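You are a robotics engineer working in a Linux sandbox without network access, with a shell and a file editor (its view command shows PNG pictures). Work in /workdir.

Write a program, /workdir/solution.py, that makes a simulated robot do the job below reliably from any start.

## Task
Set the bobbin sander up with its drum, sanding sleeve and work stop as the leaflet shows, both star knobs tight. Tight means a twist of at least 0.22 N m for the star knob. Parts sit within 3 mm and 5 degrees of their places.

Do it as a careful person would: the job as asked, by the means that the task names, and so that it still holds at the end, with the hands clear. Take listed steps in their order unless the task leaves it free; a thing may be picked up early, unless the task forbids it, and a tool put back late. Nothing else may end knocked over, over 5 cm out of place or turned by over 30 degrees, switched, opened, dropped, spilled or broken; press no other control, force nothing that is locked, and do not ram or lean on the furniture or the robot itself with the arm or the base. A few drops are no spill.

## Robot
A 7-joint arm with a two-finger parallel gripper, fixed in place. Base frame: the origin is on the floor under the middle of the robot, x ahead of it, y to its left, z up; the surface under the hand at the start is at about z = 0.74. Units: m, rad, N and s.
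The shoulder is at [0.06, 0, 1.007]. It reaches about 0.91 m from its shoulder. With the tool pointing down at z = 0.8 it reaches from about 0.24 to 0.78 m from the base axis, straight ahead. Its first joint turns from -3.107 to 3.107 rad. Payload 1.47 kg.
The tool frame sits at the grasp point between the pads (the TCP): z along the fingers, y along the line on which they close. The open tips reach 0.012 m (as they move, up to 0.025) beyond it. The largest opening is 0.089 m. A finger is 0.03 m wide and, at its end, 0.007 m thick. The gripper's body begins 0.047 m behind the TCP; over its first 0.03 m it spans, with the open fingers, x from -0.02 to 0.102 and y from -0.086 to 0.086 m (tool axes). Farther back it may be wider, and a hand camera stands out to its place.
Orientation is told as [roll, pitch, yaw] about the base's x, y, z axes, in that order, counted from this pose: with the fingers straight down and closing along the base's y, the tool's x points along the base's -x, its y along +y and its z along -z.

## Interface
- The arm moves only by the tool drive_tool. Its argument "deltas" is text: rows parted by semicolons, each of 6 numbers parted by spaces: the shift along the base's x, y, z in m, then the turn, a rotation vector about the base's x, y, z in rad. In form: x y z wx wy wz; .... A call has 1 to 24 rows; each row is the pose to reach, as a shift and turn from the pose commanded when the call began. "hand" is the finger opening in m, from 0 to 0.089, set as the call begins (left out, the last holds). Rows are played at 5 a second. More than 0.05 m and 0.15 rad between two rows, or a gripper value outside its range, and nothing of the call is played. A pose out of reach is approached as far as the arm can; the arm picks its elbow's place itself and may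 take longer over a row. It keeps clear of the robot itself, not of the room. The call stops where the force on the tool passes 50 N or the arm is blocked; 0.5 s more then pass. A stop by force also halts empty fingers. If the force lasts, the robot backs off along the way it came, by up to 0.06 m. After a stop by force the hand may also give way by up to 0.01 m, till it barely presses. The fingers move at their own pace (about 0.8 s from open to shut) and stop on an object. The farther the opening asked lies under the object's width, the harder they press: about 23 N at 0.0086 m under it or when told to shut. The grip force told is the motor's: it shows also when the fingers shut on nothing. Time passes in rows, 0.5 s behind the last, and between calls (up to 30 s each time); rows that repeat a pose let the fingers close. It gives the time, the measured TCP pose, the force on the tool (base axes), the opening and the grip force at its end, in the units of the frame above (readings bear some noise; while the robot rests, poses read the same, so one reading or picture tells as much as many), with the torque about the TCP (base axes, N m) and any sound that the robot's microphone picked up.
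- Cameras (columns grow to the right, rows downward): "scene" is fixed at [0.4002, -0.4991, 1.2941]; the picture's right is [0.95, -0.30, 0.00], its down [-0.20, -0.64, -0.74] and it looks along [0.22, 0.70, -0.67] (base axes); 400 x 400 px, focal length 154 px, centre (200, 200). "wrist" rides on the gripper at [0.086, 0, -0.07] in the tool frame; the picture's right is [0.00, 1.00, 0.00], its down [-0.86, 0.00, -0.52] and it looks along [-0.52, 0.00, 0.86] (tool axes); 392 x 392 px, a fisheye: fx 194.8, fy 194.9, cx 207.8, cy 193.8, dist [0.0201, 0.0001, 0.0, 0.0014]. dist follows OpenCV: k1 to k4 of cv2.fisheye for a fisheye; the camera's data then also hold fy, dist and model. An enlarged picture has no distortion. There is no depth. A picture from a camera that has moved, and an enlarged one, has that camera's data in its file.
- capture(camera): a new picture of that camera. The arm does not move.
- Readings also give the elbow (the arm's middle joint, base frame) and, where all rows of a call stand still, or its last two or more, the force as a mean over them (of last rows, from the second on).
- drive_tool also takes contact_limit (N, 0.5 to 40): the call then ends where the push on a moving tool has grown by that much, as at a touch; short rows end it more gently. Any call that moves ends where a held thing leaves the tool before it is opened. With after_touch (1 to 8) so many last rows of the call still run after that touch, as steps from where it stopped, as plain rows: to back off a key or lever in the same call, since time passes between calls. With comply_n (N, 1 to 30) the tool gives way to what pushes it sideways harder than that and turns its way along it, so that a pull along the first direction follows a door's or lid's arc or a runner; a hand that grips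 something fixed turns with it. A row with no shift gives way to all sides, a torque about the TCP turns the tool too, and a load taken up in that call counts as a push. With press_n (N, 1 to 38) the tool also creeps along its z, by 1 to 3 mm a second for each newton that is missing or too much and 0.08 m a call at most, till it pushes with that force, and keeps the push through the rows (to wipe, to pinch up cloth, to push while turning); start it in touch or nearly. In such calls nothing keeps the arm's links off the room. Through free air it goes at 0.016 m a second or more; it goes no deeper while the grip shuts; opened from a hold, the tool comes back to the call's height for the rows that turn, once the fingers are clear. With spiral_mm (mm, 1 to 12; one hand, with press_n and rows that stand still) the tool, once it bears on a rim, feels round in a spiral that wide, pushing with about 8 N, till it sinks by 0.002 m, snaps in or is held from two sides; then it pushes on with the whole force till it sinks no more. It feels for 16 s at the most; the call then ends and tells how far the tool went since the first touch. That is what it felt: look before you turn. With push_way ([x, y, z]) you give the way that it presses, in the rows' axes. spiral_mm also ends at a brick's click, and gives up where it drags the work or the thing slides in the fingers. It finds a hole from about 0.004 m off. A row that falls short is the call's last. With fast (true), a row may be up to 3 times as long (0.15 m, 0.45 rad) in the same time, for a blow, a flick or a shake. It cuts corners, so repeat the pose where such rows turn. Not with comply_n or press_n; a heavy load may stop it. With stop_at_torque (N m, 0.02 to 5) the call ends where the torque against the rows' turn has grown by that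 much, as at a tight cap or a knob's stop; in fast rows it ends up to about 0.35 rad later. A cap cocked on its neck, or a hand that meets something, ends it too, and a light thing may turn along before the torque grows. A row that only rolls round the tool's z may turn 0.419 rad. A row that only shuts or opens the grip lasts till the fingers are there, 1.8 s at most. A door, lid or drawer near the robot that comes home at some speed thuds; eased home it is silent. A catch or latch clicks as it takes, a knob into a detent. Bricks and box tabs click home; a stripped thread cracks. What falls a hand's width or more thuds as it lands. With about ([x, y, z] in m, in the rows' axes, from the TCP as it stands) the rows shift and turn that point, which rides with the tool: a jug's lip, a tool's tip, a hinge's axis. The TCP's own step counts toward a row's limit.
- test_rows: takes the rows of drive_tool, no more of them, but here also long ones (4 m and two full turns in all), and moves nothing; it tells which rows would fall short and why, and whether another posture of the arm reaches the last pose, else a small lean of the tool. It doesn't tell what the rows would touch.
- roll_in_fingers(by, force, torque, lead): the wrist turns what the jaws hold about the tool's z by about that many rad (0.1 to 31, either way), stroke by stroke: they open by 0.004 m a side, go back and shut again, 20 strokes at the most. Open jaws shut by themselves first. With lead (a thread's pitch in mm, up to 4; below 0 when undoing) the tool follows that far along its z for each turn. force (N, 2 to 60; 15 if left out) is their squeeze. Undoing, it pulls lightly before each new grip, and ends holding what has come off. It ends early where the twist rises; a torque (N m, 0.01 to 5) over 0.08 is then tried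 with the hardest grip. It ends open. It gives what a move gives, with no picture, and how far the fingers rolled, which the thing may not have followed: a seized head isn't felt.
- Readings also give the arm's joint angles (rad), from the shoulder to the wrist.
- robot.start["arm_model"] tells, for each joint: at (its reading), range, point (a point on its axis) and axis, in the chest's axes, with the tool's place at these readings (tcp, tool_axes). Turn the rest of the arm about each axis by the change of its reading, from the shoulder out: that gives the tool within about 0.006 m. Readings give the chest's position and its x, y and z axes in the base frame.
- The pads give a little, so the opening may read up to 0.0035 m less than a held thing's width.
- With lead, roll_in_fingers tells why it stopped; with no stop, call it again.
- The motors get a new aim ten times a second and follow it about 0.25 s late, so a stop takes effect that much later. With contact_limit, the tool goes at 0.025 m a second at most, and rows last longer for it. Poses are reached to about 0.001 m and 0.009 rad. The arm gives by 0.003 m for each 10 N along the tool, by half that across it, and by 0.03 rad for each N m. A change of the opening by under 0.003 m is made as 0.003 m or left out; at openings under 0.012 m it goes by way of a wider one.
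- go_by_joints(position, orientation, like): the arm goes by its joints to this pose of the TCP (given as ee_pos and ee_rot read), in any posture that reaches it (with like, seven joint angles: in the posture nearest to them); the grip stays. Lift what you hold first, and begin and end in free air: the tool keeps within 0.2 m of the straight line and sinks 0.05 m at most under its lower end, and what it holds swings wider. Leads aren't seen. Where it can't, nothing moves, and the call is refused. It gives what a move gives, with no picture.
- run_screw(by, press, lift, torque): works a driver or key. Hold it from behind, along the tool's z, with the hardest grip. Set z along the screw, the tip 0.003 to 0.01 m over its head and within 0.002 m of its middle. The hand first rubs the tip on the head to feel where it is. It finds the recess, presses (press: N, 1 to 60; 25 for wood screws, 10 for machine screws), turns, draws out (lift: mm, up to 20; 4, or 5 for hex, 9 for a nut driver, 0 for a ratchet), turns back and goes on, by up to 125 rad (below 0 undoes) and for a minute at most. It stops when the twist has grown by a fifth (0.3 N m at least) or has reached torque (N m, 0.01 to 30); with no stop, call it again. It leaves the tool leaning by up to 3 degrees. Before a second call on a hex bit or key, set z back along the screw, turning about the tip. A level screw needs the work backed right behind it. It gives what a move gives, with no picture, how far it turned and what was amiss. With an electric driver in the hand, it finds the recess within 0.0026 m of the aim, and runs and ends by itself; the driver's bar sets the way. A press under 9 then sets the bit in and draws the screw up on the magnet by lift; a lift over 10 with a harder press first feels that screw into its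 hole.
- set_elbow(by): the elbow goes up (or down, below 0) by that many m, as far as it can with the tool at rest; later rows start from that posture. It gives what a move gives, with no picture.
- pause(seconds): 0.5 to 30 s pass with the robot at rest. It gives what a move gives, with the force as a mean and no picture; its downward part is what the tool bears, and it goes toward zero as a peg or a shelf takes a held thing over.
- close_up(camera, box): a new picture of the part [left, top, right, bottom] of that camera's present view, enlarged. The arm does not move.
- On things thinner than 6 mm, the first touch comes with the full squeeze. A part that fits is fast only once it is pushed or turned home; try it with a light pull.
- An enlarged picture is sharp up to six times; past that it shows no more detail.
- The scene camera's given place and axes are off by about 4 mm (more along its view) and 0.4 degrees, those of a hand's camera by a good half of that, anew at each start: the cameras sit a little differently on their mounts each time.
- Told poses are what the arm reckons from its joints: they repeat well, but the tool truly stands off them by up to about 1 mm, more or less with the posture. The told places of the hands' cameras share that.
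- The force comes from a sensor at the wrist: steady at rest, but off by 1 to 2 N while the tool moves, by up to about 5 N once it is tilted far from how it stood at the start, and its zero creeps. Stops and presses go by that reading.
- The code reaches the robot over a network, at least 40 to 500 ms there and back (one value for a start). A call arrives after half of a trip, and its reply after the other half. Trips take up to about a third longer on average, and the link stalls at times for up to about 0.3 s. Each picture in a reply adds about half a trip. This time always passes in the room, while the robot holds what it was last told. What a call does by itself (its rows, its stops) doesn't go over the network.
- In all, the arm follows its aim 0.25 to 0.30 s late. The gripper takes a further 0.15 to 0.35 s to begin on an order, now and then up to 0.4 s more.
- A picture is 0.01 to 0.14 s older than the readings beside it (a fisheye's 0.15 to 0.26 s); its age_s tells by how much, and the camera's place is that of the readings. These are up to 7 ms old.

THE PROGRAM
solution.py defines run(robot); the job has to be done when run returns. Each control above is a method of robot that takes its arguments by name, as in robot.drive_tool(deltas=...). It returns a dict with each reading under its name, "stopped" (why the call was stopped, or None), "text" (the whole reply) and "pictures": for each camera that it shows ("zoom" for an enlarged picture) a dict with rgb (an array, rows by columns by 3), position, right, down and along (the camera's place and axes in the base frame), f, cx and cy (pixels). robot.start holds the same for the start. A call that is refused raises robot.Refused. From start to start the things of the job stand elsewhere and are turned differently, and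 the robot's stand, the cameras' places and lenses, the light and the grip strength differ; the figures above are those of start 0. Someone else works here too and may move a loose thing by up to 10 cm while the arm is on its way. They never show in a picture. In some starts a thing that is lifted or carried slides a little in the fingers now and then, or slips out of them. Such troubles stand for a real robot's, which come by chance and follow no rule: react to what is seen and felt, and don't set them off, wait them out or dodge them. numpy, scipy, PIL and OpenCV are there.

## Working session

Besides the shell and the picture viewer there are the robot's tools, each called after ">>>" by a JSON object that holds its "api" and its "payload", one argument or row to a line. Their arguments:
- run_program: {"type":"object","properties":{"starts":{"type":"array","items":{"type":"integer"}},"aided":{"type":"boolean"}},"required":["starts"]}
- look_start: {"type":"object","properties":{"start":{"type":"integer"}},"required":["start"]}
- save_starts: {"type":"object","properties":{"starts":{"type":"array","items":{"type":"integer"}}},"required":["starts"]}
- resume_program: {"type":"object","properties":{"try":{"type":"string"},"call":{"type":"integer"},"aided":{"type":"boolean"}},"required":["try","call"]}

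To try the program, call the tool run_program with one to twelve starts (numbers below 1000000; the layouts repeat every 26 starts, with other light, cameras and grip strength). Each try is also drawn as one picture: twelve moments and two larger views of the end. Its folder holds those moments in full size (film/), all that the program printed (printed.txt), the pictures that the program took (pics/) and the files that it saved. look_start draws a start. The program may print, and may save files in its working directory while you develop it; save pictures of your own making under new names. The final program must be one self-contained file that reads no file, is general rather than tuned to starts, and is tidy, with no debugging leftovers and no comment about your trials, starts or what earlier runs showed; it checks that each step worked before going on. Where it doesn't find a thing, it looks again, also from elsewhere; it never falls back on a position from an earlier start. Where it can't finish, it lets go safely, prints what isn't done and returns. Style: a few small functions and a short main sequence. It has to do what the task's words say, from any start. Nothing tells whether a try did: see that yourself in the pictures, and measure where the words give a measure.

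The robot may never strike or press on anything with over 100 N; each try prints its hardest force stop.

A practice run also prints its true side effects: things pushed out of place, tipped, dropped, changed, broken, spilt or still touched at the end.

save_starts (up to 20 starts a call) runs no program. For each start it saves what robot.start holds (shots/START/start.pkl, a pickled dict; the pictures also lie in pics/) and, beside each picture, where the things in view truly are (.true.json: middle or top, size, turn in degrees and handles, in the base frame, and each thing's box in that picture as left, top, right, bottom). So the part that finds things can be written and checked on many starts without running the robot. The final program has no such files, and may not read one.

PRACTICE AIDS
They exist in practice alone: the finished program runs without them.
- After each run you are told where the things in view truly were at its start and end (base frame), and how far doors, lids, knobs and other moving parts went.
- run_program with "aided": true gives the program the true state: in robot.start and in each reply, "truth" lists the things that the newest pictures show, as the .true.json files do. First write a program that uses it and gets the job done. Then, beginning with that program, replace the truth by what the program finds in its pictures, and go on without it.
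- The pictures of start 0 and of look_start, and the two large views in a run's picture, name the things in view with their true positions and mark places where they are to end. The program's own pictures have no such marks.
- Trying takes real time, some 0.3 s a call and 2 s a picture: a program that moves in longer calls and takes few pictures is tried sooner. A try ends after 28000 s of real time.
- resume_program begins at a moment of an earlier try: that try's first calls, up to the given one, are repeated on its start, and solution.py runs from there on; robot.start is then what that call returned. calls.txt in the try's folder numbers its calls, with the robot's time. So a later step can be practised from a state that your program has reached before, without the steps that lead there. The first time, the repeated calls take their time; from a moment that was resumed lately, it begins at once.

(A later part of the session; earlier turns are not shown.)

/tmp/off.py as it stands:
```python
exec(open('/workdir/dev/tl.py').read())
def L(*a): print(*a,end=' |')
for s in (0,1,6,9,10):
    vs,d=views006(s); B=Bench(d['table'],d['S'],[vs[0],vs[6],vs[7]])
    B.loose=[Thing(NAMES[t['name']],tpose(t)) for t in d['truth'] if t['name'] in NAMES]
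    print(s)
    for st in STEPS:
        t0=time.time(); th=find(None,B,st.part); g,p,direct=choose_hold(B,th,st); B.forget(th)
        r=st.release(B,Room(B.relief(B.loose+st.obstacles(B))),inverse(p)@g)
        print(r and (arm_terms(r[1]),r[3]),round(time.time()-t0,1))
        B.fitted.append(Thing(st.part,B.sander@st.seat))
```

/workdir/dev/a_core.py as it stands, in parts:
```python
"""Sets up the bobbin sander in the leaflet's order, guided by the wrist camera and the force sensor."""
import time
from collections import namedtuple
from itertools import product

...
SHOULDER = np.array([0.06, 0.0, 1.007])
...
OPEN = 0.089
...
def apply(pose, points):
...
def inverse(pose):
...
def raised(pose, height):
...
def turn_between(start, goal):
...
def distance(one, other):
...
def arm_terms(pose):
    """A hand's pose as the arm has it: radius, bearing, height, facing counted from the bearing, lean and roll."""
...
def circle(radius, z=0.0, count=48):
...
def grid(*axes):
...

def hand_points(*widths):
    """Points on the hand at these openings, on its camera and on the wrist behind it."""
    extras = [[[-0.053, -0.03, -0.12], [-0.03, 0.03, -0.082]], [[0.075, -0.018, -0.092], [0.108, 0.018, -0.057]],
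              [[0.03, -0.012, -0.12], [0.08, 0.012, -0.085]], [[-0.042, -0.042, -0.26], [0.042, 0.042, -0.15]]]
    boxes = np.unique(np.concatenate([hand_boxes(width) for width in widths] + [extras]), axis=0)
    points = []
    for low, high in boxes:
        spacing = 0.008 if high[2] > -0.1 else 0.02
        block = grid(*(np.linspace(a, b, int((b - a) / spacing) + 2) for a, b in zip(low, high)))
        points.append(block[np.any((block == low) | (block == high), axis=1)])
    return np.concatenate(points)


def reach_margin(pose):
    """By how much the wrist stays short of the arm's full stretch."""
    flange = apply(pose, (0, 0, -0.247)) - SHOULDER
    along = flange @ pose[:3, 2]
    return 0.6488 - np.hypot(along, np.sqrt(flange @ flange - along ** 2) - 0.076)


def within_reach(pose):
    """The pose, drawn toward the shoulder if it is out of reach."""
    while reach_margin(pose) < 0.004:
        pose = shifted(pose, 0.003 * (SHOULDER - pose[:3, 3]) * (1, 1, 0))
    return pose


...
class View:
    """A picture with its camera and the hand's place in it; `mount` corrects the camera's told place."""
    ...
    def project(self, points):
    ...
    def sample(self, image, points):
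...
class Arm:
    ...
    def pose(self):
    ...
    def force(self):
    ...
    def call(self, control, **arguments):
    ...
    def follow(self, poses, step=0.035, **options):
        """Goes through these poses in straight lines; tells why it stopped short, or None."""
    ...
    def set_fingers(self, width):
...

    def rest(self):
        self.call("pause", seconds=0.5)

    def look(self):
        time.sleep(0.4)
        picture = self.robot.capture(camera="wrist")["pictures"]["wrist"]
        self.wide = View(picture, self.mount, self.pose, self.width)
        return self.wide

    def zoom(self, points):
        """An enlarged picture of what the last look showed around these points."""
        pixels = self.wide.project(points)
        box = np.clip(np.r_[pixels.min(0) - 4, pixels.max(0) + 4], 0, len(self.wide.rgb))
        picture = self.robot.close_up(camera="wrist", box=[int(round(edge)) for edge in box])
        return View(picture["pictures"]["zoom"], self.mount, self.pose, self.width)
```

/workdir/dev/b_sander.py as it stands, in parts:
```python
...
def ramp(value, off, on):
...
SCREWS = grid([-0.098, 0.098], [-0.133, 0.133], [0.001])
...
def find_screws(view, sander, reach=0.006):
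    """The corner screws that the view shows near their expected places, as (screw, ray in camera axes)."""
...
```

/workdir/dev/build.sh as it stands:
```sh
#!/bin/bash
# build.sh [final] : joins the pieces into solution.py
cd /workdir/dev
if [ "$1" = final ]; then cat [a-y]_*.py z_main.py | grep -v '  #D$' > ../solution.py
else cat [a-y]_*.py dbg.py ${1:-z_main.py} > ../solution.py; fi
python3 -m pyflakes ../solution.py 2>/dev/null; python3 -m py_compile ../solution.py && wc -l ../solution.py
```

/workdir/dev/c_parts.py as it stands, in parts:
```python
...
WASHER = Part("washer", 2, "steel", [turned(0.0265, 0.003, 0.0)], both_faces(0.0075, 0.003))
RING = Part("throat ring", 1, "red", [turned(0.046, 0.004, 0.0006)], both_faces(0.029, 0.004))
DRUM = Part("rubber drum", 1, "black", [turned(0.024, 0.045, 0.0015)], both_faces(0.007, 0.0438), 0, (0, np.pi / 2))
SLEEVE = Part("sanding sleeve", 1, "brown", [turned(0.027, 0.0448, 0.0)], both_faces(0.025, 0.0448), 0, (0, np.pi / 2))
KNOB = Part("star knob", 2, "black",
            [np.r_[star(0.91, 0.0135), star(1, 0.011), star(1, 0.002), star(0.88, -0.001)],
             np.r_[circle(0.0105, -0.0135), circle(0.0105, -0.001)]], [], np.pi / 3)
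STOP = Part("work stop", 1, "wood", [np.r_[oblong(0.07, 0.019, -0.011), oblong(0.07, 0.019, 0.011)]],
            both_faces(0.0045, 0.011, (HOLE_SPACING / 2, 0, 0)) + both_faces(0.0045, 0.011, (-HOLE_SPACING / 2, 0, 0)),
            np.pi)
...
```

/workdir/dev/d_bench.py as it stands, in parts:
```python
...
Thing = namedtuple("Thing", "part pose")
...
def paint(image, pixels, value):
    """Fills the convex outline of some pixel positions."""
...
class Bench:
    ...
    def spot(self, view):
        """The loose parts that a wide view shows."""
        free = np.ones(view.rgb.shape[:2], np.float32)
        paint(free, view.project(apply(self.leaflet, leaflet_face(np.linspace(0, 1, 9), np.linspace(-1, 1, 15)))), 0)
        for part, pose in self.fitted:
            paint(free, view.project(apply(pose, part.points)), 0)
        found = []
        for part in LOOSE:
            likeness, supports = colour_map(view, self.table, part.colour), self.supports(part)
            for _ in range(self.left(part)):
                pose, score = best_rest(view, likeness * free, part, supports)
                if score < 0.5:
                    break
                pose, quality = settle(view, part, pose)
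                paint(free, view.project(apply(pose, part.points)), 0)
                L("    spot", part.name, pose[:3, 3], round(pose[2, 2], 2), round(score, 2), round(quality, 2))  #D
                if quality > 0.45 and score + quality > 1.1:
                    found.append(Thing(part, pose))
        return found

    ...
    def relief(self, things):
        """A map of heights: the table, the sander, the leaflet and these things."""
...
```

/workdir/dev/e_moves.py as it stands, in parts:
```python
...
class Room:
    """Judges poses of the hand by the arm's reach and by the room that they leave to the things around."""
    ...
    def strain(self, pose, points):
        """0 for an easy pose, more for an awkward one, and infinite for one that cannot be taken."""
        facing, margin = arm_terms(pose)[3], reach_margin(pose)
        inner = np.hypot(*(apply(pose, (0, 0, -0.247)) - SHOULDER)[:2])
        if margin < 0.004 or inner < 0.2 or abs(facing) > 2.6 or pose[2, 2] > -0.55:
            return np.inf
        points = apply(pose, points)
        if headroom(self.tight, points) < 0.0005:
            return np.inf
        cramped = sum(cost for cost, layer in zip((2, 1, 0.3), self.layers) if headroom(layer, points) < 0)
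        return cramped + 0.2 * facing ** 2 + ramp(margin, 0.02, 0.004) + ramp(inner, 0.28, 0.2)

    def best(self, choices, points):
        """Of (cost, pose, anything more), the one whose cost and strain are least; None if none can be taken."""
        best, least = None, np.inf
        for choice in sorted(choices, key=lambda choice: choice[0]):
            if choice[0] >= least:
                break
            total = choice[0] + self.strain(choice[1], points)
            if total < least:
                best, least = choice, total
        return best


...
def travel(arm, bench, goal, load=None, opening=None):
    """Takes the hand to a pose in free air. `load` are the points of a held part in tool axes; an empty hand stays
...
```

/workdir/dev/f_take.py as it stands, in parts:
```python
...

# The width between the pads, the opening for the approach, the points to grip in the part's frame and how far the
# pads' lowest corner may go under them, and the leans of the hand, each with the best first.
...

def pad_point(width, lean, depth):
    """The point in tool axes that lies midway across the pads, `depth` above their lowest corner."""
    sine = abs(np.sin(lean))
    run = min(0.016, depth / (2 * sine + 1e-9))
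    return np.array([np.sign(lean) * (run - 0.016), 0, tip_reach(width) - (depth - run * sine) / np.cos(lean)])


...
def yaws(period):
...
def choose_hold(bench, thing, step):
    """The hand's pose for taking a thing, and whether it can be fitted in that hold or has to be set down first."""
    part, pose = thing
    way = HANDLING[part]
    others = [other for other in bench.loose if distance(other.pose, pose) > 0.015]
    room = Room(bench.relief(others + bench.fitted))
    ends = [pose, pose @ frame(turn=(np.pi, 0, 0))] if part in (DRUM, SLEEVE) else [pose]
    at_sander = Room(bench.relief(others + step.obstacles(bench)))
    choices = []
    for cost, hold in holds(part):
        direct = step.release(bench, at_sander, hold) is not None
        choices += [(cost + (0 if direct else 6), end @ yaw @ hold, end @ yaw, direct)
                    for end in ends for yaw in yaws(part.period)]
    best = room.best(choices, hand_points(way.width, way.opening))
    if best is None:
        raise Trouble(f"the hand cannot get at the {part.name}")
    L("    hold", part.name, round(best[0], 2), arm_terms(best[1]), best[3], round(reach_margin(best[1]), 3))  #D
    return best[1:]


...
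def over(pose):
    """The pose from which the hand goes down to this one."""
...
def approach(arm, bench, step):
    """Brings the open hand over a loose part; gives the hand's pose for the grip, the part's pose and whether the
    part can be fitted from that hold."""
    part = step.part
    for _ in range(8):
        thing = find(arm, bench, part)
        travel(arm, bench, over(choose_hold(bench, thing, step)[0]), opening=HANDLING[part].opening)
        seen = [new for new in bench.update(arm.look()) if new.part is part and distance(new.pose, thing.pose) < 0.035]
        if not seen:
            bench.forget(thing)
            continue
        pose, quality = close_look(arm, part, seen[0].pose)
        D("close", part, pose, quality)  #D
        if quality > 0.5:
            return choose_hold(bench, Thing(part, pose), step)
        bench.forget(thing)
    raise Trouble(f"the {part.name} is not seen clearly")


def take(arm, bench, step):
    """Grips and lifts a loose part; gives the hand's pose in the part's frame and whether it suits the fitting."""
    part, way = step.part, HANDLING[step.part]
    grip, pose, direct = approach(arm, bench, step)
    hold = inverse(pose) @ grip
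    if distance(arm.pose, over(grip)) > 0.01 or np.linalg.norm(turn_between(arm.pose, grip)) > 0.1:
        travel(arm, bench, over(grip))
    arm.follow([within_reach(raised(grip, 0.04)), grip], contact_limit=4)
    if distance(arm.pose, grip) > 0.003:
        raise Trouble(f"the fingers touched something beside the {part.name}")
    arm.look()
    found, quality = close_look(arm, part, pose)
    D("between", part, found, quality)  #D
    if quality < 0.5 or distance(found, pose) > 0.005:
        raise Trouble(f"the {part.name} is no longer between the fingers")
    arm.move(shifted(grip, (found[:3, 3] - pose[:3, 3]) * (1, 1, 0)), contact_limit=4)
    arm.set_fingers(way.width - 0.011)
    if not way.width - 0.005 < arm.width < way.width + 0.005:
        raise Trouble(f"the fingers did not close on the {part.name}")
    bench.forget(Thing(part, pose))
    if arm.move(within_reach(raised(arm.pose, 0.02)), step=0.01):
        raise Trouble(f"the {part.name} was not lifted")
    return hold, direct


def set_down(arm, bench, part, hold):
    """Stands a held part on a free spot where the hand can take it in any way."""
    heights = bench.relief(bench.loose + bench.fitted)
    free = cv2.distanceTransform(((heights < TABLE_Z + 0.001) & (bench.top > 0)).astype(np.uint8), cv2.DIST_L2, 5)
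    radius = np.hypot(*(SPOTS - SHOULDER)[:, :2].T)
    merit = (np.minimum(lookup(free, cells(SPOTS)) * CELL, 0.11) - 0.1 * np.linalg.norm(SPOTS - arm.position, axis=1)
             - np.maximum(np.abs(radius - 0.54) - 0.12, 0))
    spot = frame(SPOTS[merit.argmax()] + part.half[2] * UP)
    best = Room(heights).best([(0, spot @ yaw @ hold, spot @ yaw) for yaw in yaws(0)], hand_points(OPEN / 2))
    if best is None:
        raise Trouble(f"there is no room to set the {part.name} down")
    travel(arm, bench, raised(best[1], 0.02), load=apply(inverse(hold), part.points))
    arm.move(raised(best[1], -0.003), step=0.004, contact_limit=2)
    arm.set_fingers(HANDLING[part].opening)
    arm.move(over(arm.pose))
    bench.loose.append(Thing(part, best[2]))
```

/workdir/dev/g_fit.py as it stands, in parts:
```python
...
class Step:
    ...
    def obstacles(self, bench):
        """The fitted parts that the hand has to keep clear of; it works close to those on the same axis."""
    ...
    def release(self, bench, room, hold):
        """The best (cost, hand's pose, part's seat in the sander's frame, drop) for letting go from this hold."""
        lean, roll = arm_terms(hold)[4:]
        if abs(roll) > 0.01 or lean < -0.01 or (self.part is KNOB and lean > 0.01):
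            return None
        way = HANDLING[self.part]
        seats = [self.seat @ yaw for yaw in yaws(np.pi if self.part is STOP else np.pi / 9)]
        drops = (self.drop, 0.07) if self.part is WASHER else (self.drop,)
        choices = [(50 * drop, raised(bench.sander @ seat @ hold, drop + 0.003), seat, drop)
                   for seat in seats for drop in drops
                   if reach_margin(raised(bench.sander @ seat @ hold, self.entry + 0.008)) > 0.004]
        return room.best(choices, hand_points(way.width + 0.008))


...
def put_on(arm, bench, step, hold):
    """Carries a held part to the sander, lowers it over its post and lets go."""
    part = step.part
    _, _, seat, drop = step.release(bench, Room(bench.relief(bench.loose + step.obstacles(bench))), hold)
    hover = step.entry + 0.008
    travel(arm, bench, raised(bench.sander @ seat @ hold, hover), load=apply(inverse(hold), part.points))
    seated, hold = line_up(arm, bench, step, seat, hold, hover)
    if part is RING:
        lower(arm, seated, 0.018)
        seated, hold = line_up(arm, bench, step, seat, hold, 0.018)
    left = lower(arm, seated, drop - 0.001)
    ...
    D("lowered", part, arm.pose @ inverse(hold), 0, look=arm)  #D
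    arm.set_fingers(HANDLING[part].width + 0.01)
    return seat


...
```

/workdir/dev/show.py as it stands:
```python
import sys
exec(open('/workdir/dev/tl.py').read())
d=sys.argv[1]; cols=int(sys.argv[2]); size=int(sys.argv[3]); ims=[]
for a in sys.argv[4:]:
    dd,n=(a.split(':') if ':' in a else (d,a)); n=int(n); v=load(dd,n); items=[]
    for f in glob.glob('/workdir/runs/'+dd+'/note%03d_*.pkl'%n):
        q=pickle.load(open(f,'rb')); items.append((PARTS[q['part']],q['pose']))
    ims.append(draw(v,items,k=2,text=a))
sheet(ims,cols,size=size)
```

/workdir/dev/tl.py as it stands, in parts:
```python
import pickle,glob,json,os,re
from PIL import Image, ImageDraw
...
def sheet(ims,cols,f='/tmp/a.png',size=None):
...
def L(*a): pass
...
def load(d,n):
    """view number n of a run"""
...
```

```bash
cd /workdir; python3 - <<'E'
s=open('dev/a_core.py').read()
a=s.index('def reach_margin('); b=s.index('def within_reach(')
s=s[:a]+'''def wrist_of(pose):
    """Where the wrist joint lies: behind the flange and off the tool's axis, toward the shoulder."""
    flange = apply(pose, (0, 0, -0.247))
    aside = np.cross(pose[:3, 2], np.cross(SHOULDER - flange, pose[:3, 2]))
    return flange + 0.076 * aside / np.linalg.norm(aside)


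def reach_margin(pose):
    """By how much the wrist stays short of the arm's full stretch."""
    return 0.6488 - np.linalg.norm(wrist_of(pose) - SHOULDER)


'''+s[b:]
s=s.replace("def hand_points(*widths):","@lru_cache(maxsize=64)\ndef hand_points(*widths):").replace("from itertools import product","from functools import lru_cache\nfrom itertools import product")
open('dev/a_core.py','w').write(s)
s=open('dev/e_moves.py').read()
s=s.replace('''        facing, margin = arm_terms(pose)[3], reach_margin(pose)
        inner = np.hypot(*(apply(pose, (0, 0, -0.247)) - SHOULDER)[:2])
        if margin < 0.004 or inner < 0.2 or abs(facing) > 2.6 or pose[2, 2] > -0.55:
            return np.inf
        points = apply(pose, points)
''','''        facing, margin, wrist = arm_terms(pose)[3], reach_margin(pose), wrist_of(pose)
        inner = np.hypot(*(wrist - SHOULDER)[:2])
        if margin < 0.004 or inner < 0.15 or abs(facing) > 2.6 or pose[2, 2] > -0.55:
            return np.inf
        points = np.r_[apply(pose, points), wrist + circle(0.05, -0.035, 16), wrist + circle(0.025, -0.055, 8)]
''').replace("ramp(inner, 0.28, 0.2)","ramp(inner, 0.23, 0.15)")
s=s.replace('''    def best(self, choices, points):
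        """Of (cost, pose, anything more), the one whose cost and strain are least; None if none can be taken."""''','''    def best(self, choices):
        """Of (cost, pose, points, anything more), the one of least cost and strain; None if none can be taken."""''').replace("self.strain(choice[1], points)","self.strain(*choice[1:3])")
open('dev/e_moves.py','w').write(s)
s=open('dev/f_take.py').read()
a=s.index('# The width between'); b=s.index('def pad_point(')
s=s[:a]+'''# The width between the pads, the openings for the approach, the points to grip in the part's frame, how far the
# pads' lowest corner goes under them, and the leans of the hand; of each, the best comes first.
Handling = namedtuple("Handling", "width openings points depths leans")
HANDLING = {
    WASHER: Handling(0.054, (0.068, 0.061), [(0, 0, 0)], (0.008, 0.002), (0.7, 0.9, 0.35, 0)),
    RING: Handling(0.0175, (0.034, 0.026), [(0, 0.0375, 0), (0, -0.0375, 0)], (0.002,), (0.8, 0.9, 0.35, 0)),
    DRUM: Handling(0.048, (0.07, 0.056), [(0, 0, 0.031)], (0.015,), (0, 0.35, 0.7, 0.9, -0.7)),
    SLEEVE: Handling(0.054, (0.074, 0.062), [(0, 0, 0.031)], (0.015,), (0, 0.35, 0.7, 0.9, -0.7)),
    KNOB: Handling(0.035, (0.056, 0.045), [(0, 0, 0.006)], (0.008,), (0, 0.35, 0.7, 0.9)),
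    STOP: Handling(0.038, (0.058, 0.045), [(0, 0, 0), (-0.025, 0, 0), (-0.055, 0, 0)], (0.007, -0.001), (0.7, 0.35, 0.9, 0)),
}
Grip = namedtuple("Grip", "hand part opening direct")


'''+s[b:]
s=s.replace('''        choices += [(cost + (0 if direct else 6), end @ yaw @ hold, end @ yaw, direct)
                    for end in ends for yaw in yaws(part.period)]
    best = room.best(choices, hand_points(way.width, way.opening))
''','''        for end, yaw, opening in product(ends, yaws(part.period), way.openings):
            grip = Grip(end @ yaw @ hold, end @ yaw, opening, direct)
            total = cost + 6 * (not direct) + 1.5 * way.openings.index(opening)
            choices.append((total, grip.hand, hand_points(way.width, opening), grip))
    best = room.best(choices)
''').replace("arm_terms(best[1]), best[3],","arm_terms(best[1]), best[3][2:],").replace("    return best[1:]","    return best[3]")
s=s.replace('''        travel(arm, bench, over(choose_hold(bench, thing, step)[0]), opening=HANDLING[part].opening)''','''        grip = choose_hold(bench, thing, step)
        travel(arm, bench, over(grip.hand), opening=grip.opening)''')
s=s.replace('''    grip, pose, direct = approach(arm, bench, step)''','''    grip, pose, opening, direct = approach(arm, bench, step)''')
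s=s.replace("        travel(arm, bench, over(grip))\n    arm.follow([within_reach(raised(grip, 0.04)), grip], contact_limit=4)","        travel(arm, bench, over(grip))\n    arm.follow([within_reach(raised(grip, 0.04)), grip], hand=opening, contact_limit=4)")
s=s.replace("Room(heights).best([(0, spot @ yaw @ hold, spot @ yaw) for yaw in yaws(0)], hand_points(OPEN / 2))","Room(heights).best([(0, spot @ yaw @ hold, hand_points(arm.width), spot @ yaw) for yaw in yaws(0)])").replace("Thing(part, best[2])","Thing(part, best[3])").replace("HANDLING[part].opening)","HANDLING[part].openings[0])")
open('dev/f_take.py','w').write(s)
s=open('dev/g_fit.py').read()
s=s.replace("(50 * drop, raised(bench.sander @ seat @ hold, drop + 0.003), seat, drop)","(100 * drop, raised(bench.sander @ seat @ hold, drop + 0.003), hand_points(way.width + 0.008), seat, drop)").replace("room.best(choices, hand_points(way.width + 0.008))","room.best(choices)").replace("_, _, seat, drop = step.release(bench, Room(bench.relief(bench.loose + step.obstacles(bench))), hold)","seat, drop = step.release(bench, Room(bench.relief(bench.loose + step.obstacles(bench))), hold)[3:]")
s=s.replace("set_fingers(HANDLING[part].width + 0.01)","set_fingers(HANDLING[part].width + 0.008)")
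open('dev/g_fit.py','w').write(s)
E
sed -i 's/g,p,direct=/g,p,o,direct=/; s/r\[3\])/r[4])/; s/in (0,1,6,9,10)/in (0,6)/' /tmp/off.py; python3 /tmp/off.py; dev/build.sh
```

```text
0
    hold washer 0.0 [ 0.53  0.63  0.78 -0.04  0.7   0.  ] (0.068, True) 0.32 |(array([ 0.5 ,  0.22,  0.79,  0.13,  0.7 , -0.  ]), 0.02) 0.5
    hold throat ring 0.0 [ 0.64  0.58  0.79  0.01  0.8  -0.  ] (0.034, True) 0.23 |(array([ 0.48,  0.16,  0.8 , -0.51,  0.8 ,  0.  ]), 0.005) 0.4
    hold rubber drum 0.0 [ 0.69 -0.26  0.82 -0.28  0.    0.  ] (0.07, True) 0.031 |(array([0.51, 0.22, 0.84, 0.13, 0.  , 0.  ]), 0.0) 0.3
    hold sanding sleeve 0.0 [ 0.61 -0.54  0.82 -0.07  0.    0.  ] (0.074, True) 0.11 |(array([0.51, 0.22, 0.84, 0.13, 0.  , 0.  ]), 0.0) 0.3
    hold washer 0.0 [ 0.57  0.77  0.78 -0.01  0.7   0.  ] (0.068, True) 0.283 |(array([0.5 , 0.22, 0.88, 0.13, 0.7 , 0.  ]), 0.006) 0.4
    hold star knob 0.0 [ 0.46 -0.78  0.78  0.07  0.    0.  ] (0.056, True) 0.268 |(array([0.51, 0.22, 0.9 , 0.13, 0.  , 0.  ]), 0.008) 0.2
    hold work stop 0.0 [ 0.38 -0.46  0.77  1.08  0.7  -0.  ] (0.058, True) 0.389 |(array([ 0.53,  0.4 ,  0.8 , -0.4 ,  0.7 ,  0.  ]), 0.0) 0.3
    hold star knob 1.5 [ 0.46 -0.15  0.78  1.44  0.    0.  ] (0.045, True) 0.266 |(array([ 0.5 ,  0.43,  0.83, -0.08,  0.  ,  0.  ]), 0.008) 0.2
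6
    hold washer 0.0 [0.62 1.12 0.78 0.28 0.7  0.  ] (0.068, True) 0.228 |(array([ 0.61,  0.79,  0.79, -0.01,  0.7 ,  0.  ]), 0.02) 0.4
    hold throat ring 0.0 [0.72 1.22 0.79 0.   0.8  0.  ] (0.034, True) 0.148 |(array([ 0.61,  0.85,  0.8 , -0.07,  0.8 ,  0.  ]), 0.005) 0.3
    hold rubber drum 0.0 [0.66 0.25 0.82 0.03 0.   0.  ] (0.07, True) 0.057 |(array([ 0.61,  0.79,  0.84, -1.05,  0.  ,  0.  ]), 0.0) 0.3
    hold sanding sleeve 0.7 [ 0.76  0.33  0.83 -0.02  0.35  0.  ] (0.074, True) 0.043 |(array([ 0.61,  0.79,  0.85, -0.01,  0.35, -0.  ]), 0.0) 0.3
    hold washer 0.0 [ 0.64  1.26  0.78 -0.04  0.7   0.  ] (0.068, True) 0.22 |(array([ 0.61,  0.79,  0.88, -0.01,  0.7 ,  0.  ]), 0.006) 0.4
    hold star knob 0.0 [ 0.45  0.33  0.78 -0.02  0.    0.  ] (0.056, True) 0.276 |(array([ 0.61,  0.79,  0.9 , -0.01,  0.  ,  0.  ]), 0.008) 0.2
    hold work stop 4.5 [ 0.62  0.49  0.78  0.21  0.7  -0.  ] (0.045, True) 0.232 |(array([ 0.62,  0.95,  0.81, -0.17,  0.7 ,  0.  ]), 0.0) 0.3
    hold star knob 0.0 [0.68 0.13 0.78 0.44 0.   0.  ] (0.056, True) 0.05 |(array([0.58, 0.96, 0.83, 0.17, 0.  , 0.  ]), 0.008) 0.2
1209 ../solution.py
```

>>> {"api": "run_program", "payload": {
  "starts": [0,1],
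  "aided": true
}}

```text
start 0: the program ran to its end; ended at 247 s after 107 calls; force stops 0; side effects: none; picture: runs/008_start0/film.png
truly, at the start (base frame, m): drum washer middle [0.473, 0.403, 0.765], turned -76.0 degrees; throat ring middle [0.578, 0.384, 0.766], turned -76.0 degrees; rubber drum middle [0.727, -0.179, 0.785], turned 9.0 degrees; sanding sleeve middle [0.584, -0.315, 0.785], turned -165.0 degrees; drum washer middle [0.495, 0.317, 0.765], turned -76.0 degrees; work stop middle [0.4, -0.166, 0.751], turned -55.0 degrees; star knob middle [0.384, -0.321, 0.753], turned -101.0 degrees; star knob middle [0.514, -0.067, 0.753], turned 74.0 degrees
truly, at the end (base frame, m): drum washer middle [0.555, 0.11, 0.753], turned -83.0 degrees; throat ring middle [0.578, 0.384, 0.766], turned -76.0 degrees; rubber drum middle [0.727, -0.179, 0.785], turned 9.0 degrees; sanding sleeve middle [0.584, -0.315, 0.785], turned -165.0 degrees; drum washer middle [0.495, 0.317, 0.765], turned -76.0 degrees; work stop middle [0.4, -0.166, 0.751], turned -55.0 degrees; star knob middle [0.384, -0.321, 0.753], turned -101.0 degrees; star knob middle [0.514, -0.067, 0.753], turned 74.0 degrees; parts board middle [0.537, 0.373, 0.753], turned -76.0 degrees; leaflet middle [0.781, 0.144, 0.873], turned -94.0 degrees
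throat ring the throat ring is not seen clearly

start 1: the program ran to its end; ended at 229 s after 97 calls; force stops 0; side effects: none; picture: runs/008_start1/film.png
truly, at the start (base frame, m): drum washer middle [0.192, 0.592, 0.765], turned -35.0 degrees; throat ring middle [0.284, 0.647, 0.766], turned -35.0 degrees; rubber drum middle [0.709, 0.283, 0.785], turned -36.0 degrees; sanding sleeve middle [0.769, 0.203, 0.785], turned 159.0 degrees; drum washer middle [0.265, 0.542, 0.765], turned -35.0 degrees; work stop middle [0.766, 0.398, 0.751], turned -126.0 degrees; star knob middle [0.659, 0.096, 0.753], turned 6.0 degrees; star knob middle [0.634, 0.173, 0.753], turned 115.0 degrees; parts board middle [0.259, 0.612, 0.753], turned -35.0 degrees
truly, at the end (base frame, m): drum washer middle [0.192, 0.592, 0.765], turned -35.0 degrees; throat ring middle [0.284, 0.647, 0.766], turned -35.0 degrees; rubber drum middle [0.709, 0.283, 0.785], turned -36.0 degrees; sanding sleeve middle [0.769, 0.203, 0.785], turned 159.0 degrees; drum washer middle [0.491, 0.435, 0.753], turned -97.0 degrees; work stop middle [0.766, 0.398, 0.751], turned -126.0 degrees; star knob middle [0.659, 0.096, 0.753], turned 6.0 degrees; star knob middle [0.634, 0.173, 0.753], turned 115.0 degrees; parts board middle [0.259, 0.612, 0.753], turned -35.0 degrees; leaflet middle [0.647, 0.719, 0.873], turned -47.0 degrees
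throat ring the throat ring is not seen clearly
```

```bash
cd /workdir; sed -n '1,400p' runs/008_start0/log.txt | sed 's/ J=\[[^]]*\]//; s/ T=\[[^]]*\]//' | cut -c1-210 | sed -n '22,85p'
```

```text
    spot sanding sleeve [ 0.5842 -0.3165  0.7848] 1.0 0.98 0.98
    spot rubber drum [ 0.7269 -0.1798  0.785 ] 1.0 0.99 1.0
    spot star knob [ 0.3837 -0.3207  0.7535] 1.0 1.0 1.0
    spot star knob [ 0.5148 -0.0672  0.7535] 1.0 0.84 1.0
    spot washer [0.4693 0.4151 0.7488] 1.0 0.99 1.0
    spot washer [0.4925 0.324  0.7527] 1.0 0.99 1.0
    spot work stop [ 0.4009 -0.1665  0.751 ] 1.0 0.65 0.74
    spot sanding sleeve [ 0.5845 -0.3159  0.7848] 1.0 0.88 0.9
    spot rubber drum [ 0.727  -0.1794  0.785 ] 1.0 0.88 0.97
    spot star knob [ 0.3842 -0.3211  0.7535] 1.0 0.95 1.0
    spot star knob [ 0.5144 -0.0668  0.7535] 1.0 0.92 1.0
    spot washer [ 1.0064 -0.3026  0.7436] 1.0 0.58 0.38
    spot throat ring [0.5784 0.3834 0.7635] 1.0 0.91 0.94
    spot star knob [ 0.5144 -0.0678  0.7535] 1.0 0.98 1.0
    spot washer [0.4947 0.3172 0.7674] 1.0 0.84 0.73
    spot washer [0.4726 0.4005 0.7734] 1.0 0.67 0.72
S [0.5549 0.1099 0.7651] -0.027802916763120532 mount [-0.4451  0.4062 -2.3315]
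STEP lower washer
    hold washer 0.0 [ 0.5354  0.627   0.7865  0.5947  0.7    -0.    ] (0.068, True) 0.298
  #21 drive {'hand': 0.068, 'n': 12} t=45.7 p=[0.4939, 0.314, 0.8781] r=[-0.01, 0.698, -1.927] F=[0.1, -0.5, 0.2] w=0.0679 g=0.1 
  #22 capture
    spot throat ring [0.5781 0.3833 0.7652] 1.0 0.93 0.98
    spot star knob [0.4889 0.3245 0.7535] 1.0 0.59 0.28
    spot washer [0.4723 0.4039 0.7608] 1.0 0.98 1.0
    hold washer 0.0 [ 0.5742  0.7774  0.7799 -0.4283  0.7     0.    ] (0.068, True) 0.27
  #23 drive {'hand': 0.068, 'n': 13} t=50.1 p=[0.4681, 0.403, 0.8792] r=[0.0, 0.705, -2.793] F=[-0.2, 0.2, 0.6] w=0.0679 g=0.1 
  #24 capture
    spot throat ring [0.5774 0.3833 0.7649] 1.0 0.97 0.95
    spot star knob [0.4872 0.2719 0.7535] 1.0 0.54 0.47
    spot washer [0.4728 0.4025 0.7665] 1.0 0.86 0.9
  #25 close_up
    close washer @25 [0.4728 0.402  0.767 ] q=0.76 tilt=[-0.  0.] | true [0.473, 0.403, 0.765] tilt 0 yaw -76.0 err=[-0.2 -1.   2. ]
    hold washer 0.0 [ 0.5732  0.7744  0.7861 -0.4252  0.7     0.0002] (0.068, True) 0.273
  #26 drive {'hand': 0.068, 'contact_limit': 4, 'n': 4} t=55.9 p=[0.4707, 0.4003, 0.785] r=[0.0, 0.705, -2.793] F=[-0.1, -0.4, 0.0] w=0.0679 g=0.1 
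  #27 capture
  #28 close_up
    between washer @28 [0.4724 0.4017 0.7635] q=0.92 tilt=[-0.  0.] | true [0.473, 0.403, 0.765] tilt 0 yaw -76.0 err=[-0.6 -1.3 -1.5]
  #29 drive {'contact_limit': 4, 'n': 1} t=57.3 p=[0.4701, 0.4006, 0.7865] r=[0.002, 0.693, -2.792] F=[0.4, 0.1, -0.2] w=0.0679 g=0.1 
  #30 drive {'hand': 0.043, 'n': 6} t=59.7 p=[0.4696, 0.4005, 0.7867] r=[0.003, 0.693, -2.792] F=[-0.1, -0.6, 0.1] w=0.0533 g=22.2 mean force: [-0.08, -0.31, 0.08]
  #31 drive {'n': 3} t=60.9 p=[0.4693, 0.4005, 0.8065] r=[0.002, 0.691, -2.792] F=[0.1, -0.1, -0.7] w=0.0533 g=22.1 
  #32 drive {'n': 17} t=65.1 p=[0.5524, 0.1082, 0.8972] r=[0.0, 0.707, -2.793] F=[0.1, -0.1, -0.8] w=0.0527 g=21.4 
  #33 capture
  #34 close_up
    held washer @34 [0.556  0.1091 0.8751] q=0.83 tilt=[-0.3 -0.3] off=[ 0.2 -0.4 -3.1] rot=[ 0.1  0.  -0. ] | true [0.556, 0.11, 0.875] tilt 1 yaw -79.0 err=[-0.  -0.9  0.1]
    line_up 1.22 0.007 [0.2703 0.0706 0.2521]
  #35 drive {'contact_limit': 4, 'n': 1} t=66.5 p=[0.5515, 0.1098, 0.8985] r=[0.0, 0.705, -2.791] F=[0.0, 0.0, -0.9] w=0.0527 g=21.7 
  #36 capture
  #37 close_up
    held washer @37 [0.5558 0.1105 0.8776] q=0.81 tilt=[ 0.1 -0.3] off=[ 0.6 -0.4  1.3] rot=[ 0.2  0.3 -0. ] | true [0.556, 0.111, 0.876] tilt 1 yaw -79.0 err=[-0.2 -0.5  1.6]
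    line_up 3.06 0.005 [-1.7135 -1.0404 -0.9905]
  #38 drive {'contact_limit': 4, 'n': 1} t=68.0 p=[0.5483, 0.1078, 0.897] r=[0.01, 0.691, -2.785] F=[0.0, -0.2, -0.9] w=0.0527 g=21.0 
  #39 capture
  #40 close_up
    held washer @40 [0.5524 0.1085 0.8762] q=0.82 tilt=[0.6 0.1] off=[0.1 0.2 0.1] rot=[ 0.2 -0.2  0. ] | true [0.553, 0.109, 0.876] tilt 0 yaw -79.0 err=[-0.6 -0.5  0.2]
    line_up 2.71 0.012 [-0.0485 -0.289   0.0882]
  #41 drive {'contact_limit': 4, 'n': 1} t=69.4 p=[0.5511, 0.1094, 0.8985] r=[0.009, 0.705, -2.787] F=[0.2, -0.1, -0.6] w=0.0527 g=21.2 
  #42 drive {'contact_limit': 4, 'n': 11} t=74.3 p=[0.5511, 0.1087, 0.7914] r=[0.009, 0.705, -2.787] F=[0.0, -0.1, -0.5] w=0.0527 g=21.0 
    left 18.4 drop 0.02
  #43 capture
    lowered washer @43 [0.5554 0.1095 0.7706] q=0.00 tilt=[-0.1 -0.2] | true [0.555, 0.11, 0.77] tilt 0 yaw -80.0 err=[ 0.4 -0.5  0.6]
  #44 drive {'hand': 0.062, 'n': 6} t=77.0 p=[0.551, 0.1086, 0.7915] r=[0.009, 0.705, -2.787] F=[-0.1, -0.4, 0.4] w=0.062 g=0.0 mean force: [-0.08, -0.33, 0.33]
  #45 drive {'n': 4} t=78.8 p=[0.5503, 0.1082, 0.9155] r=[0.014, 0.707, -2.784] F=[-0.1, -0.1, 0.2] w=0.062 g=0.2 
  #46 capture
  #47 close_up
```

```bash
cd /workdir; cat > dev/lg <<'E'
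#!/bin/bash
# lg run [from-pattern] [lines]
sed 's/ J=\[[^]]*\]//; s/ T=\[[^]]*\]//; s/ mean force.*\]//; s/contact_limit/cl/' runs/$1/log.txt | grep -v '^  #[0-9]* \(capture\|close_up\)' | grep -m1 -A${3:-30} -- "$2" | cut -c1-230
E
chmod +x dev/lg; dev/lg 008_start0 'check' 14; python3 dev/show.py 008_start0 3 520 22 36 33 $(grep -A12 'STEP throat' runs/008_start0/log.txt | grep -E 'capture|close_up' | head -2 | sed 's/ *#\([0-9]*\).*/\1/') 20
```

```text
    check washer @47 [0.5543 0.1093 0.7498] q=0.87 tilt=[-0.4 -0.3] off=[-0.8 -0.3 -2.5] rot=[ 0.1 -0.4  0. ] | true [0.555, 0.11, 0.753] tilt 0 yaw -83.0 err=[-0.7 -0.7 -3.2]
STEP throat ring
    hold throat ring 0.0 [ 0.636   0.6957  0.7918  0.0023  0.8002 -0.0001] (0.034, True) 0.231
  #48 drive {'hand': 0.034, 'n': 16} t=84.2 p=[0.5486, 0.4088, 0.8774] r=[-0.004, 0.798, -2.449] F=[0.2, -0.1, 0.2] w=0.0341 g=0.0 
    spot star knob [0.6152 0.2715 0.7535] 1.0 0.51 0.43
  #50 drive {'hand': 0.089, 'n': 20} t=89.6 p=[0.5812, -0.0007, 1.0044] r=[-0.002, 0.571, -3.138] F=[0.3, -0.1, 0.4] w=0.0887 g=0.0 
  #51 drive {'hand': 0.089, 'n': 11} t=92.4 p=[0.4894, -0.1651, 1.0593] r=[0.007, 0.452, 2.777] F=[-0.2, -0.2, 0.3] w=0.0887 g=0.1 
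    spot work stop [ 0.4001 -0.1671  0.751 ] 1.0 0.61 0.75
    spot sanding sleeve [ 0.5844 -0.3157  0.7848] 1.0 0.9 0.97
    spot rubber drum [ 0.7267 -0.1794  0.785 ] 1.0 0.94 0.95
    spot star knob [ 0.3841 -0.3211  0.7535] 1.0 0.93 1.0
    spot star knob [ 0.5143 -0.067   0.7535] 1.0 0.86 1.0
    spot washer [ 1.0065 -0.3067  0.7434] 1.0 0.57 0.29
  #53 drive {'hand': 0.089, 'n': 20} t=101.5 p=[0.4241, 0.281, 1.0599] r=[-0.005, 0.447, -2.487] F=[-0.1, -0.2, 0.1] w=0.0887 g=0.0 
  #54 drive {'hand': 0.089, 'n': 1} t=102.2 p=[0.4249, 0.2791, 1.06] r=[-0.005, 0.448, -2.491] F=[0.3, -0.3, 0.0] w=0.0887 g=0.0 
```

View /tmp/a.png

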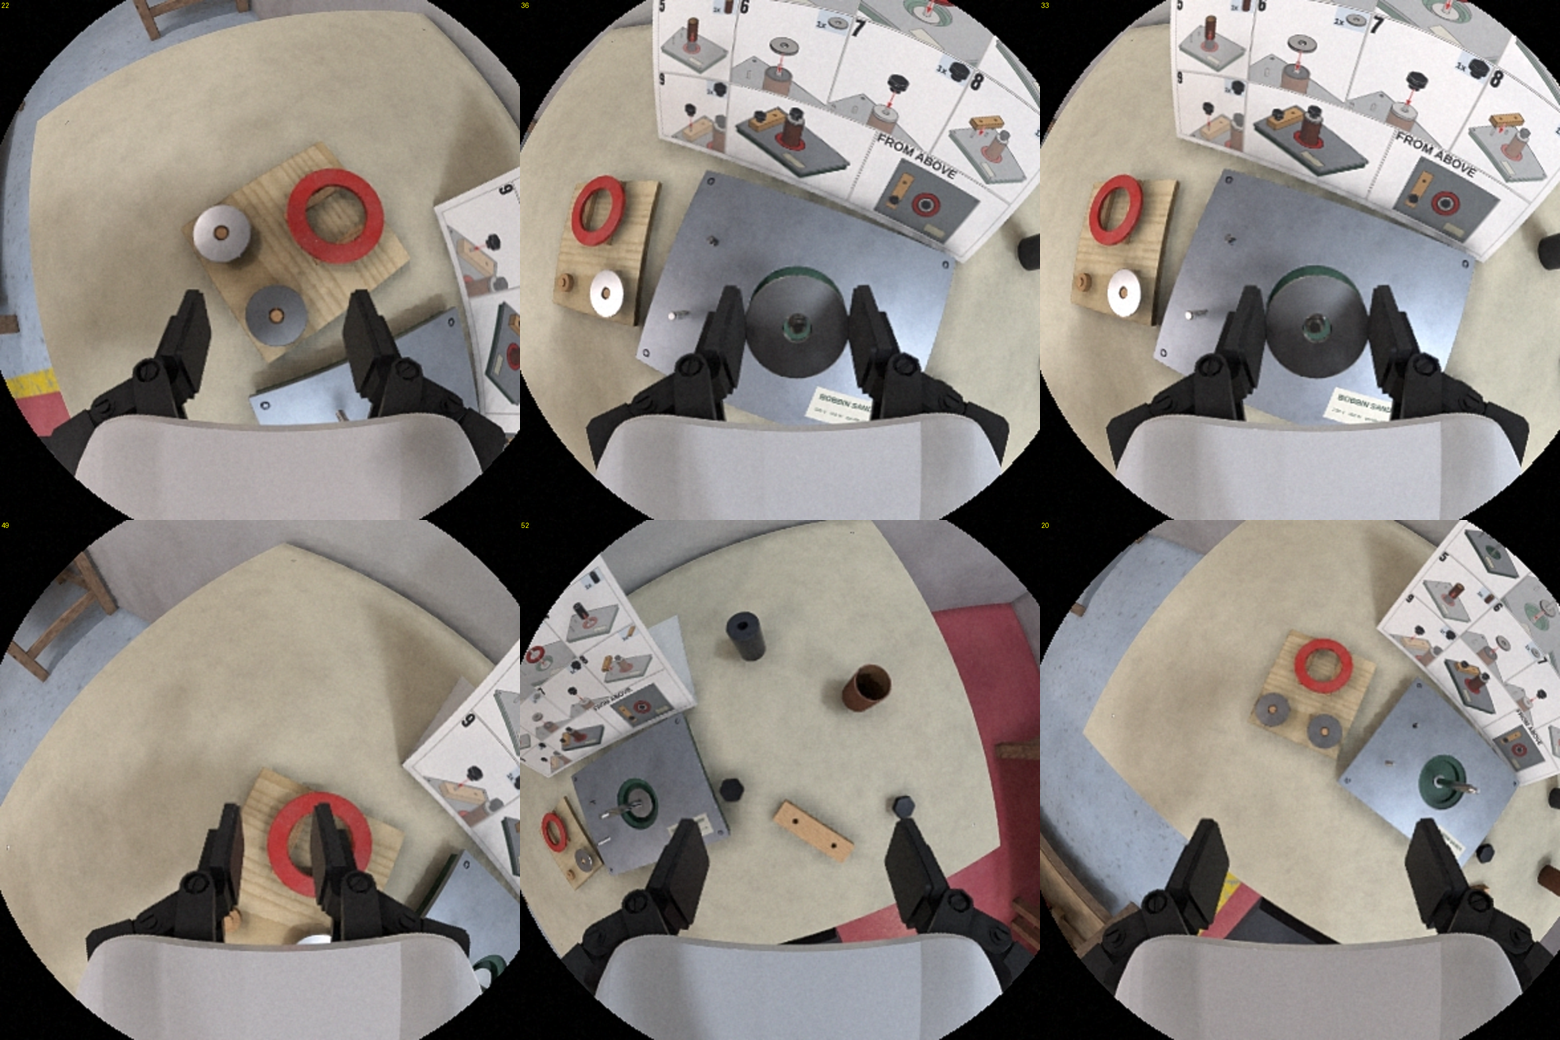

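```bash
cd /workdir; cat > /tmp/scr.py <<'E'
exec(open('/workdir/dev/tl.py').read())
import sys
ims=[]
for d,n in [('008_start0',k) for k in (33,36,39,46)]+[('008_start1',k) for k in (30,33)]:
    try: v=load(d,n)
    except Exception as e: continue
    if v.dist is None: continue
    S=v.data['S']
    print(d,n,[(s[:2],(apply(inverse(S),apply(v.pose,r))-s)[:2]*1000) for s,r in find_screws(v,S,0.005)])
    st=np.arange(-30,31)*0.0004
    for s in SCREWS: ims.append(Image.fromarray(v.sample(v.rgb,apply(S,s+grid(st,st,[0.]))).reshape(61,61,3).astype(np.uint8)))
sheet(ims,8,size=150)
E
python3 /tmp/scr.py
```

```text
008_start0 33 [(array([-0.1 ,  0.13]), array([-0.17, -0.03])), (array([ 0.1 , -0.13]), array([0.52, 0.15])), (array([0.1 , 0.13]), array([0.39, 0.47]))]
008_start0 36 [(array([-0.1 ,  0.13]), array([-1.47, -1.44])), (array([ 0.1 , -0.13]), array([-1.82, -0.29])), (array([0.1 , 0.13]), array([-2.52, -2.41]))]
008_start0 39 [(array([-0.1 ,  0.13]), array([-0.25, -0.51])), (array([ 0.1 , -0.13]), array([ 0.11, -0.21])), (array([0.1 , 0.13]), array([-0.11,  0.05]))]
008_start0 46 [(array([-0.1 ,  0.13]), array([-0.38, -0.24])), (array([ 0.1 , -0.13]), array([0.23, 0.15])), (array([0.1 , 0.13]), array([-0.14,  0.34]))]
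```

View /tmp/a.png

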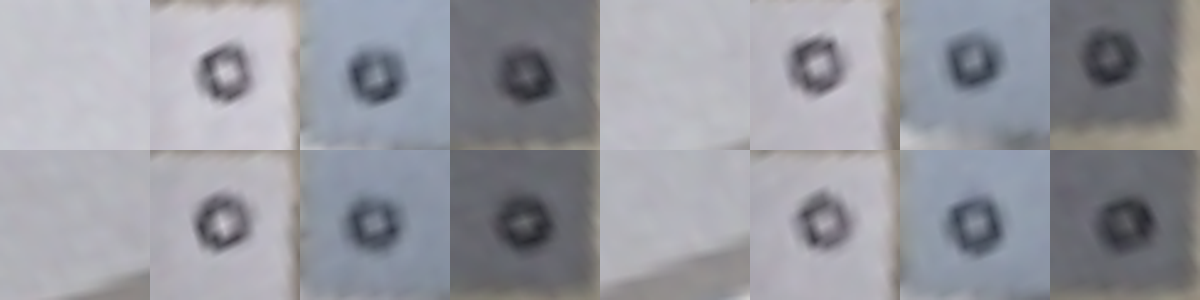

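```bash
cd /workdir; cat > /tmp/mv.py <<'E'
exec(open('/workdir/dev/tl.py').read())
import sys
for d in sys.argv[1:]:
    ref=None
    for f in sorted(glob.glob(f'/workdir/runs/{d}/pic*.pkl')):
        n=int(f[-7:-4]); v=load(d,n); q=pickle.load(open(f,'rb'))
        if v.dist is None or n>50: continue
        C=inverse(v.hand)@v.told
        if ref is None: ref=C
        print(n,(C-ref)[:3,3]*1000,turn_between(ref,C)*1000,q['pic'].get('age_s'),[k for k in q['pic'] if n<3])
E
python3 /tmp/mv.py 008_start0; grep -n -A3 '#35' runs/008_start0/log.txt | cut -c1-250; sed -n 33,41p runs/008_start0/calls.txt | cut -c1-200
```

```text
2 [0. 0. 0.] [0. 0. 0.] 0.233 ['position', 'right', 'down', 'along', 'f', 'cx', 'cy', 'fy', 'dist', 'model', 'age_s', 'rgb']
4 [-0.02 -0.8  -0.42] [ 0.02  2.76 -3.87] 0.233 []
6 [-0.2  -0.33  0.26] [ 1.85  0.05 -0.64] 0.212 []
8 [ 0.05 -0.96  0.42] [-0.14  1.2  -0.92] 0.214 []
10 [ 0.11 -0.51  0.02] [ 0.7   0.73 -5.31] 0.222 []
12 [ 0.44 -0.86  0.35] [-0.64  1.82 -6.52] 0.24 []
14 [ 0.63 -0.4   0.25] [-1.17  0.86 -0.44] 0.241 []
16 [ 0.68 -0.5   0.06] [ 0.02  0.31 -2.15] 0.225 []
18 [-0.26 -0.04  0.15] [ 4.64  2.15 -1.37] 0.237 []
20 [-0.24  0.19 -0.38] [ 2.09  1.88 -1.03] 0.213 []
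22 [-0.08 -0.19 -0.65] [ 1.76  1.15 -2.75] 0.239 []
24 [0.42 0.29 1.  ] [-0.48 -0.31 -2.63] 0.238 []
27 [ 0.37 -0.3  -0.09] [-0.5  -0.79 -3.34] 0.242 []
33 [-0.65 -0.69  0.68] [ 0.68 -1.89 -3.9 ] 0.241 []
36 [ 1.06 -0.3   2.08] [ -1.66 -15.37  -2.68] 0.23 []
39 [ 0.49 -0.68 -0.23] [-0.45  1.27 -2.7 ] 0.22 []
43 [ 0.22 -0.47 -0.21] [ 1.21  0.07 -3.32] 0.213 []
46 [ 0.22 -0.76  0.36] [ 0.18  0.58 -2.37] 0.225 []
49 [-0.28 -0.33  0.05] [ 0.79 -0.15 -2.68] 0.211 []
67:  #35 drive {'contact_limit': 4, 'n': 1} t=66.5 p=[0.5515, 0.1098, 0.8985] r=[0.0, 0.705, -2.791] F=[0.0, 0.0, -0.9] T=[-0.02, 0.02, -0.02] w=0.0527 g=21.7 J=[1.3, 0.0, -0.9, 2.4, 1.6, 0.0, -1.6] 
68-  #36 capture
69-  #37 close_up
70-    held washer @37 [0.5558 0.1105 0.8776] q=0.81 tilt=[ 0.1 -0.3] off=[ 0.6 -0.4  1.3] rot=[ 0.2  0.3 -0. ] | true [0.556, 0.111, 0.876] tilt 1 yaw -79.0 err=[-0.2 -0.5  1.6]
33 65.5 s capture
34 65.7 s close_up
35 66.5 s drive_tool
36 67.0 s capture
37 67.1 s close_up
38 68.0 s drive_tool
39 68.4 s capture
40 68.6 s close_up
41 69.4 s drive_tool
```

```bash
cd /workdir; python3 - <<'E'
s=open('dev/a_core.py').read()
a=s.index('    def rest('); b=s.index('    def zoom(')
s=s[:a]+'''    def rest(self):
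        """Waits until the arm has come to rest."""
        for _ in range(6):
            before = self.pose
            self.call("pause", seconds=0.5)
            if distance(before, self.pose) < 0.00025 and np.linalg.norm(turn_between(before, self.pose)) < 0.0025:
                break

    def look(self):
        self.rest()
        picture = self.robot.capture(camera="wrist")["pictures"]["wrist"]
        self.wide = View(picture, self.mount, self.pose, self.width)
        return self.wide

'''+s[b:]
s=s.replace("import time\n","")
open('dev/a_core.py','w').write(s)
s=open('dev/d_bench.py').read()
s=s.replace('''                paint(free, view.project(apply(pose, part.points)), 0)
                L("    spot", part.name, pose[:3, 3], round(pose[2, 2], 2), round(score, 2), round(quality, 2))  #D
                if quality > 0.45 and score + quality > 1.1:
                    found.append(Thing(part, pose))
''','''                sure = quality > 0.45 and score + quality > (1.4 if part is KNOB else 1.15)
                L("    spot", part.name, pose[:3, 3], round(pose[2, 2], 2), round(score, 2), round(quality, 2), sure)  #D
                paint(free if sure else likeness, view.project(apply(pose, part.points)), 0)
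                found += [Thing(part, pose)] * sure
''').replace("sure = quality > 0.45 and score + quality > (1.4 if part is KNOB else 1.15)","sure = bool(quality > 0.45 and score + quality > (1.4 if part is KNOB else 1.15))")
open('dev/d_bench.py','w').write(s)
s=open('dev/f_take.py').read()
s=s.replace('''        grip = choose_hold(bench, thing, step)
        travel(arm, bench, over(grip.hand), opening=grip.opening)''','''        travel(arm, bench, over(choose_hold(bench, thing, step).hand), opening=OPEN)''')
s=s.replace("    arm.follow([within_reach(raised(grip, 0.04)), grip], hand=opening, contact_limit=4)","    arm.set_fingers(opening)\n    arm.follow([within_reach(raised(grip, 0.04)), grip], contact_limit=4)")
open('dev/f_take.py','w').write(s)
s=open('dev/tl.py').read()
s=s.replace("import pickle,glob,json,os,re","import pickle,glob,json,os,re,time")
open('dev/tl.py','w').write(s)
E
dev/build.sh
```

```text
1213 ../solution.py
```

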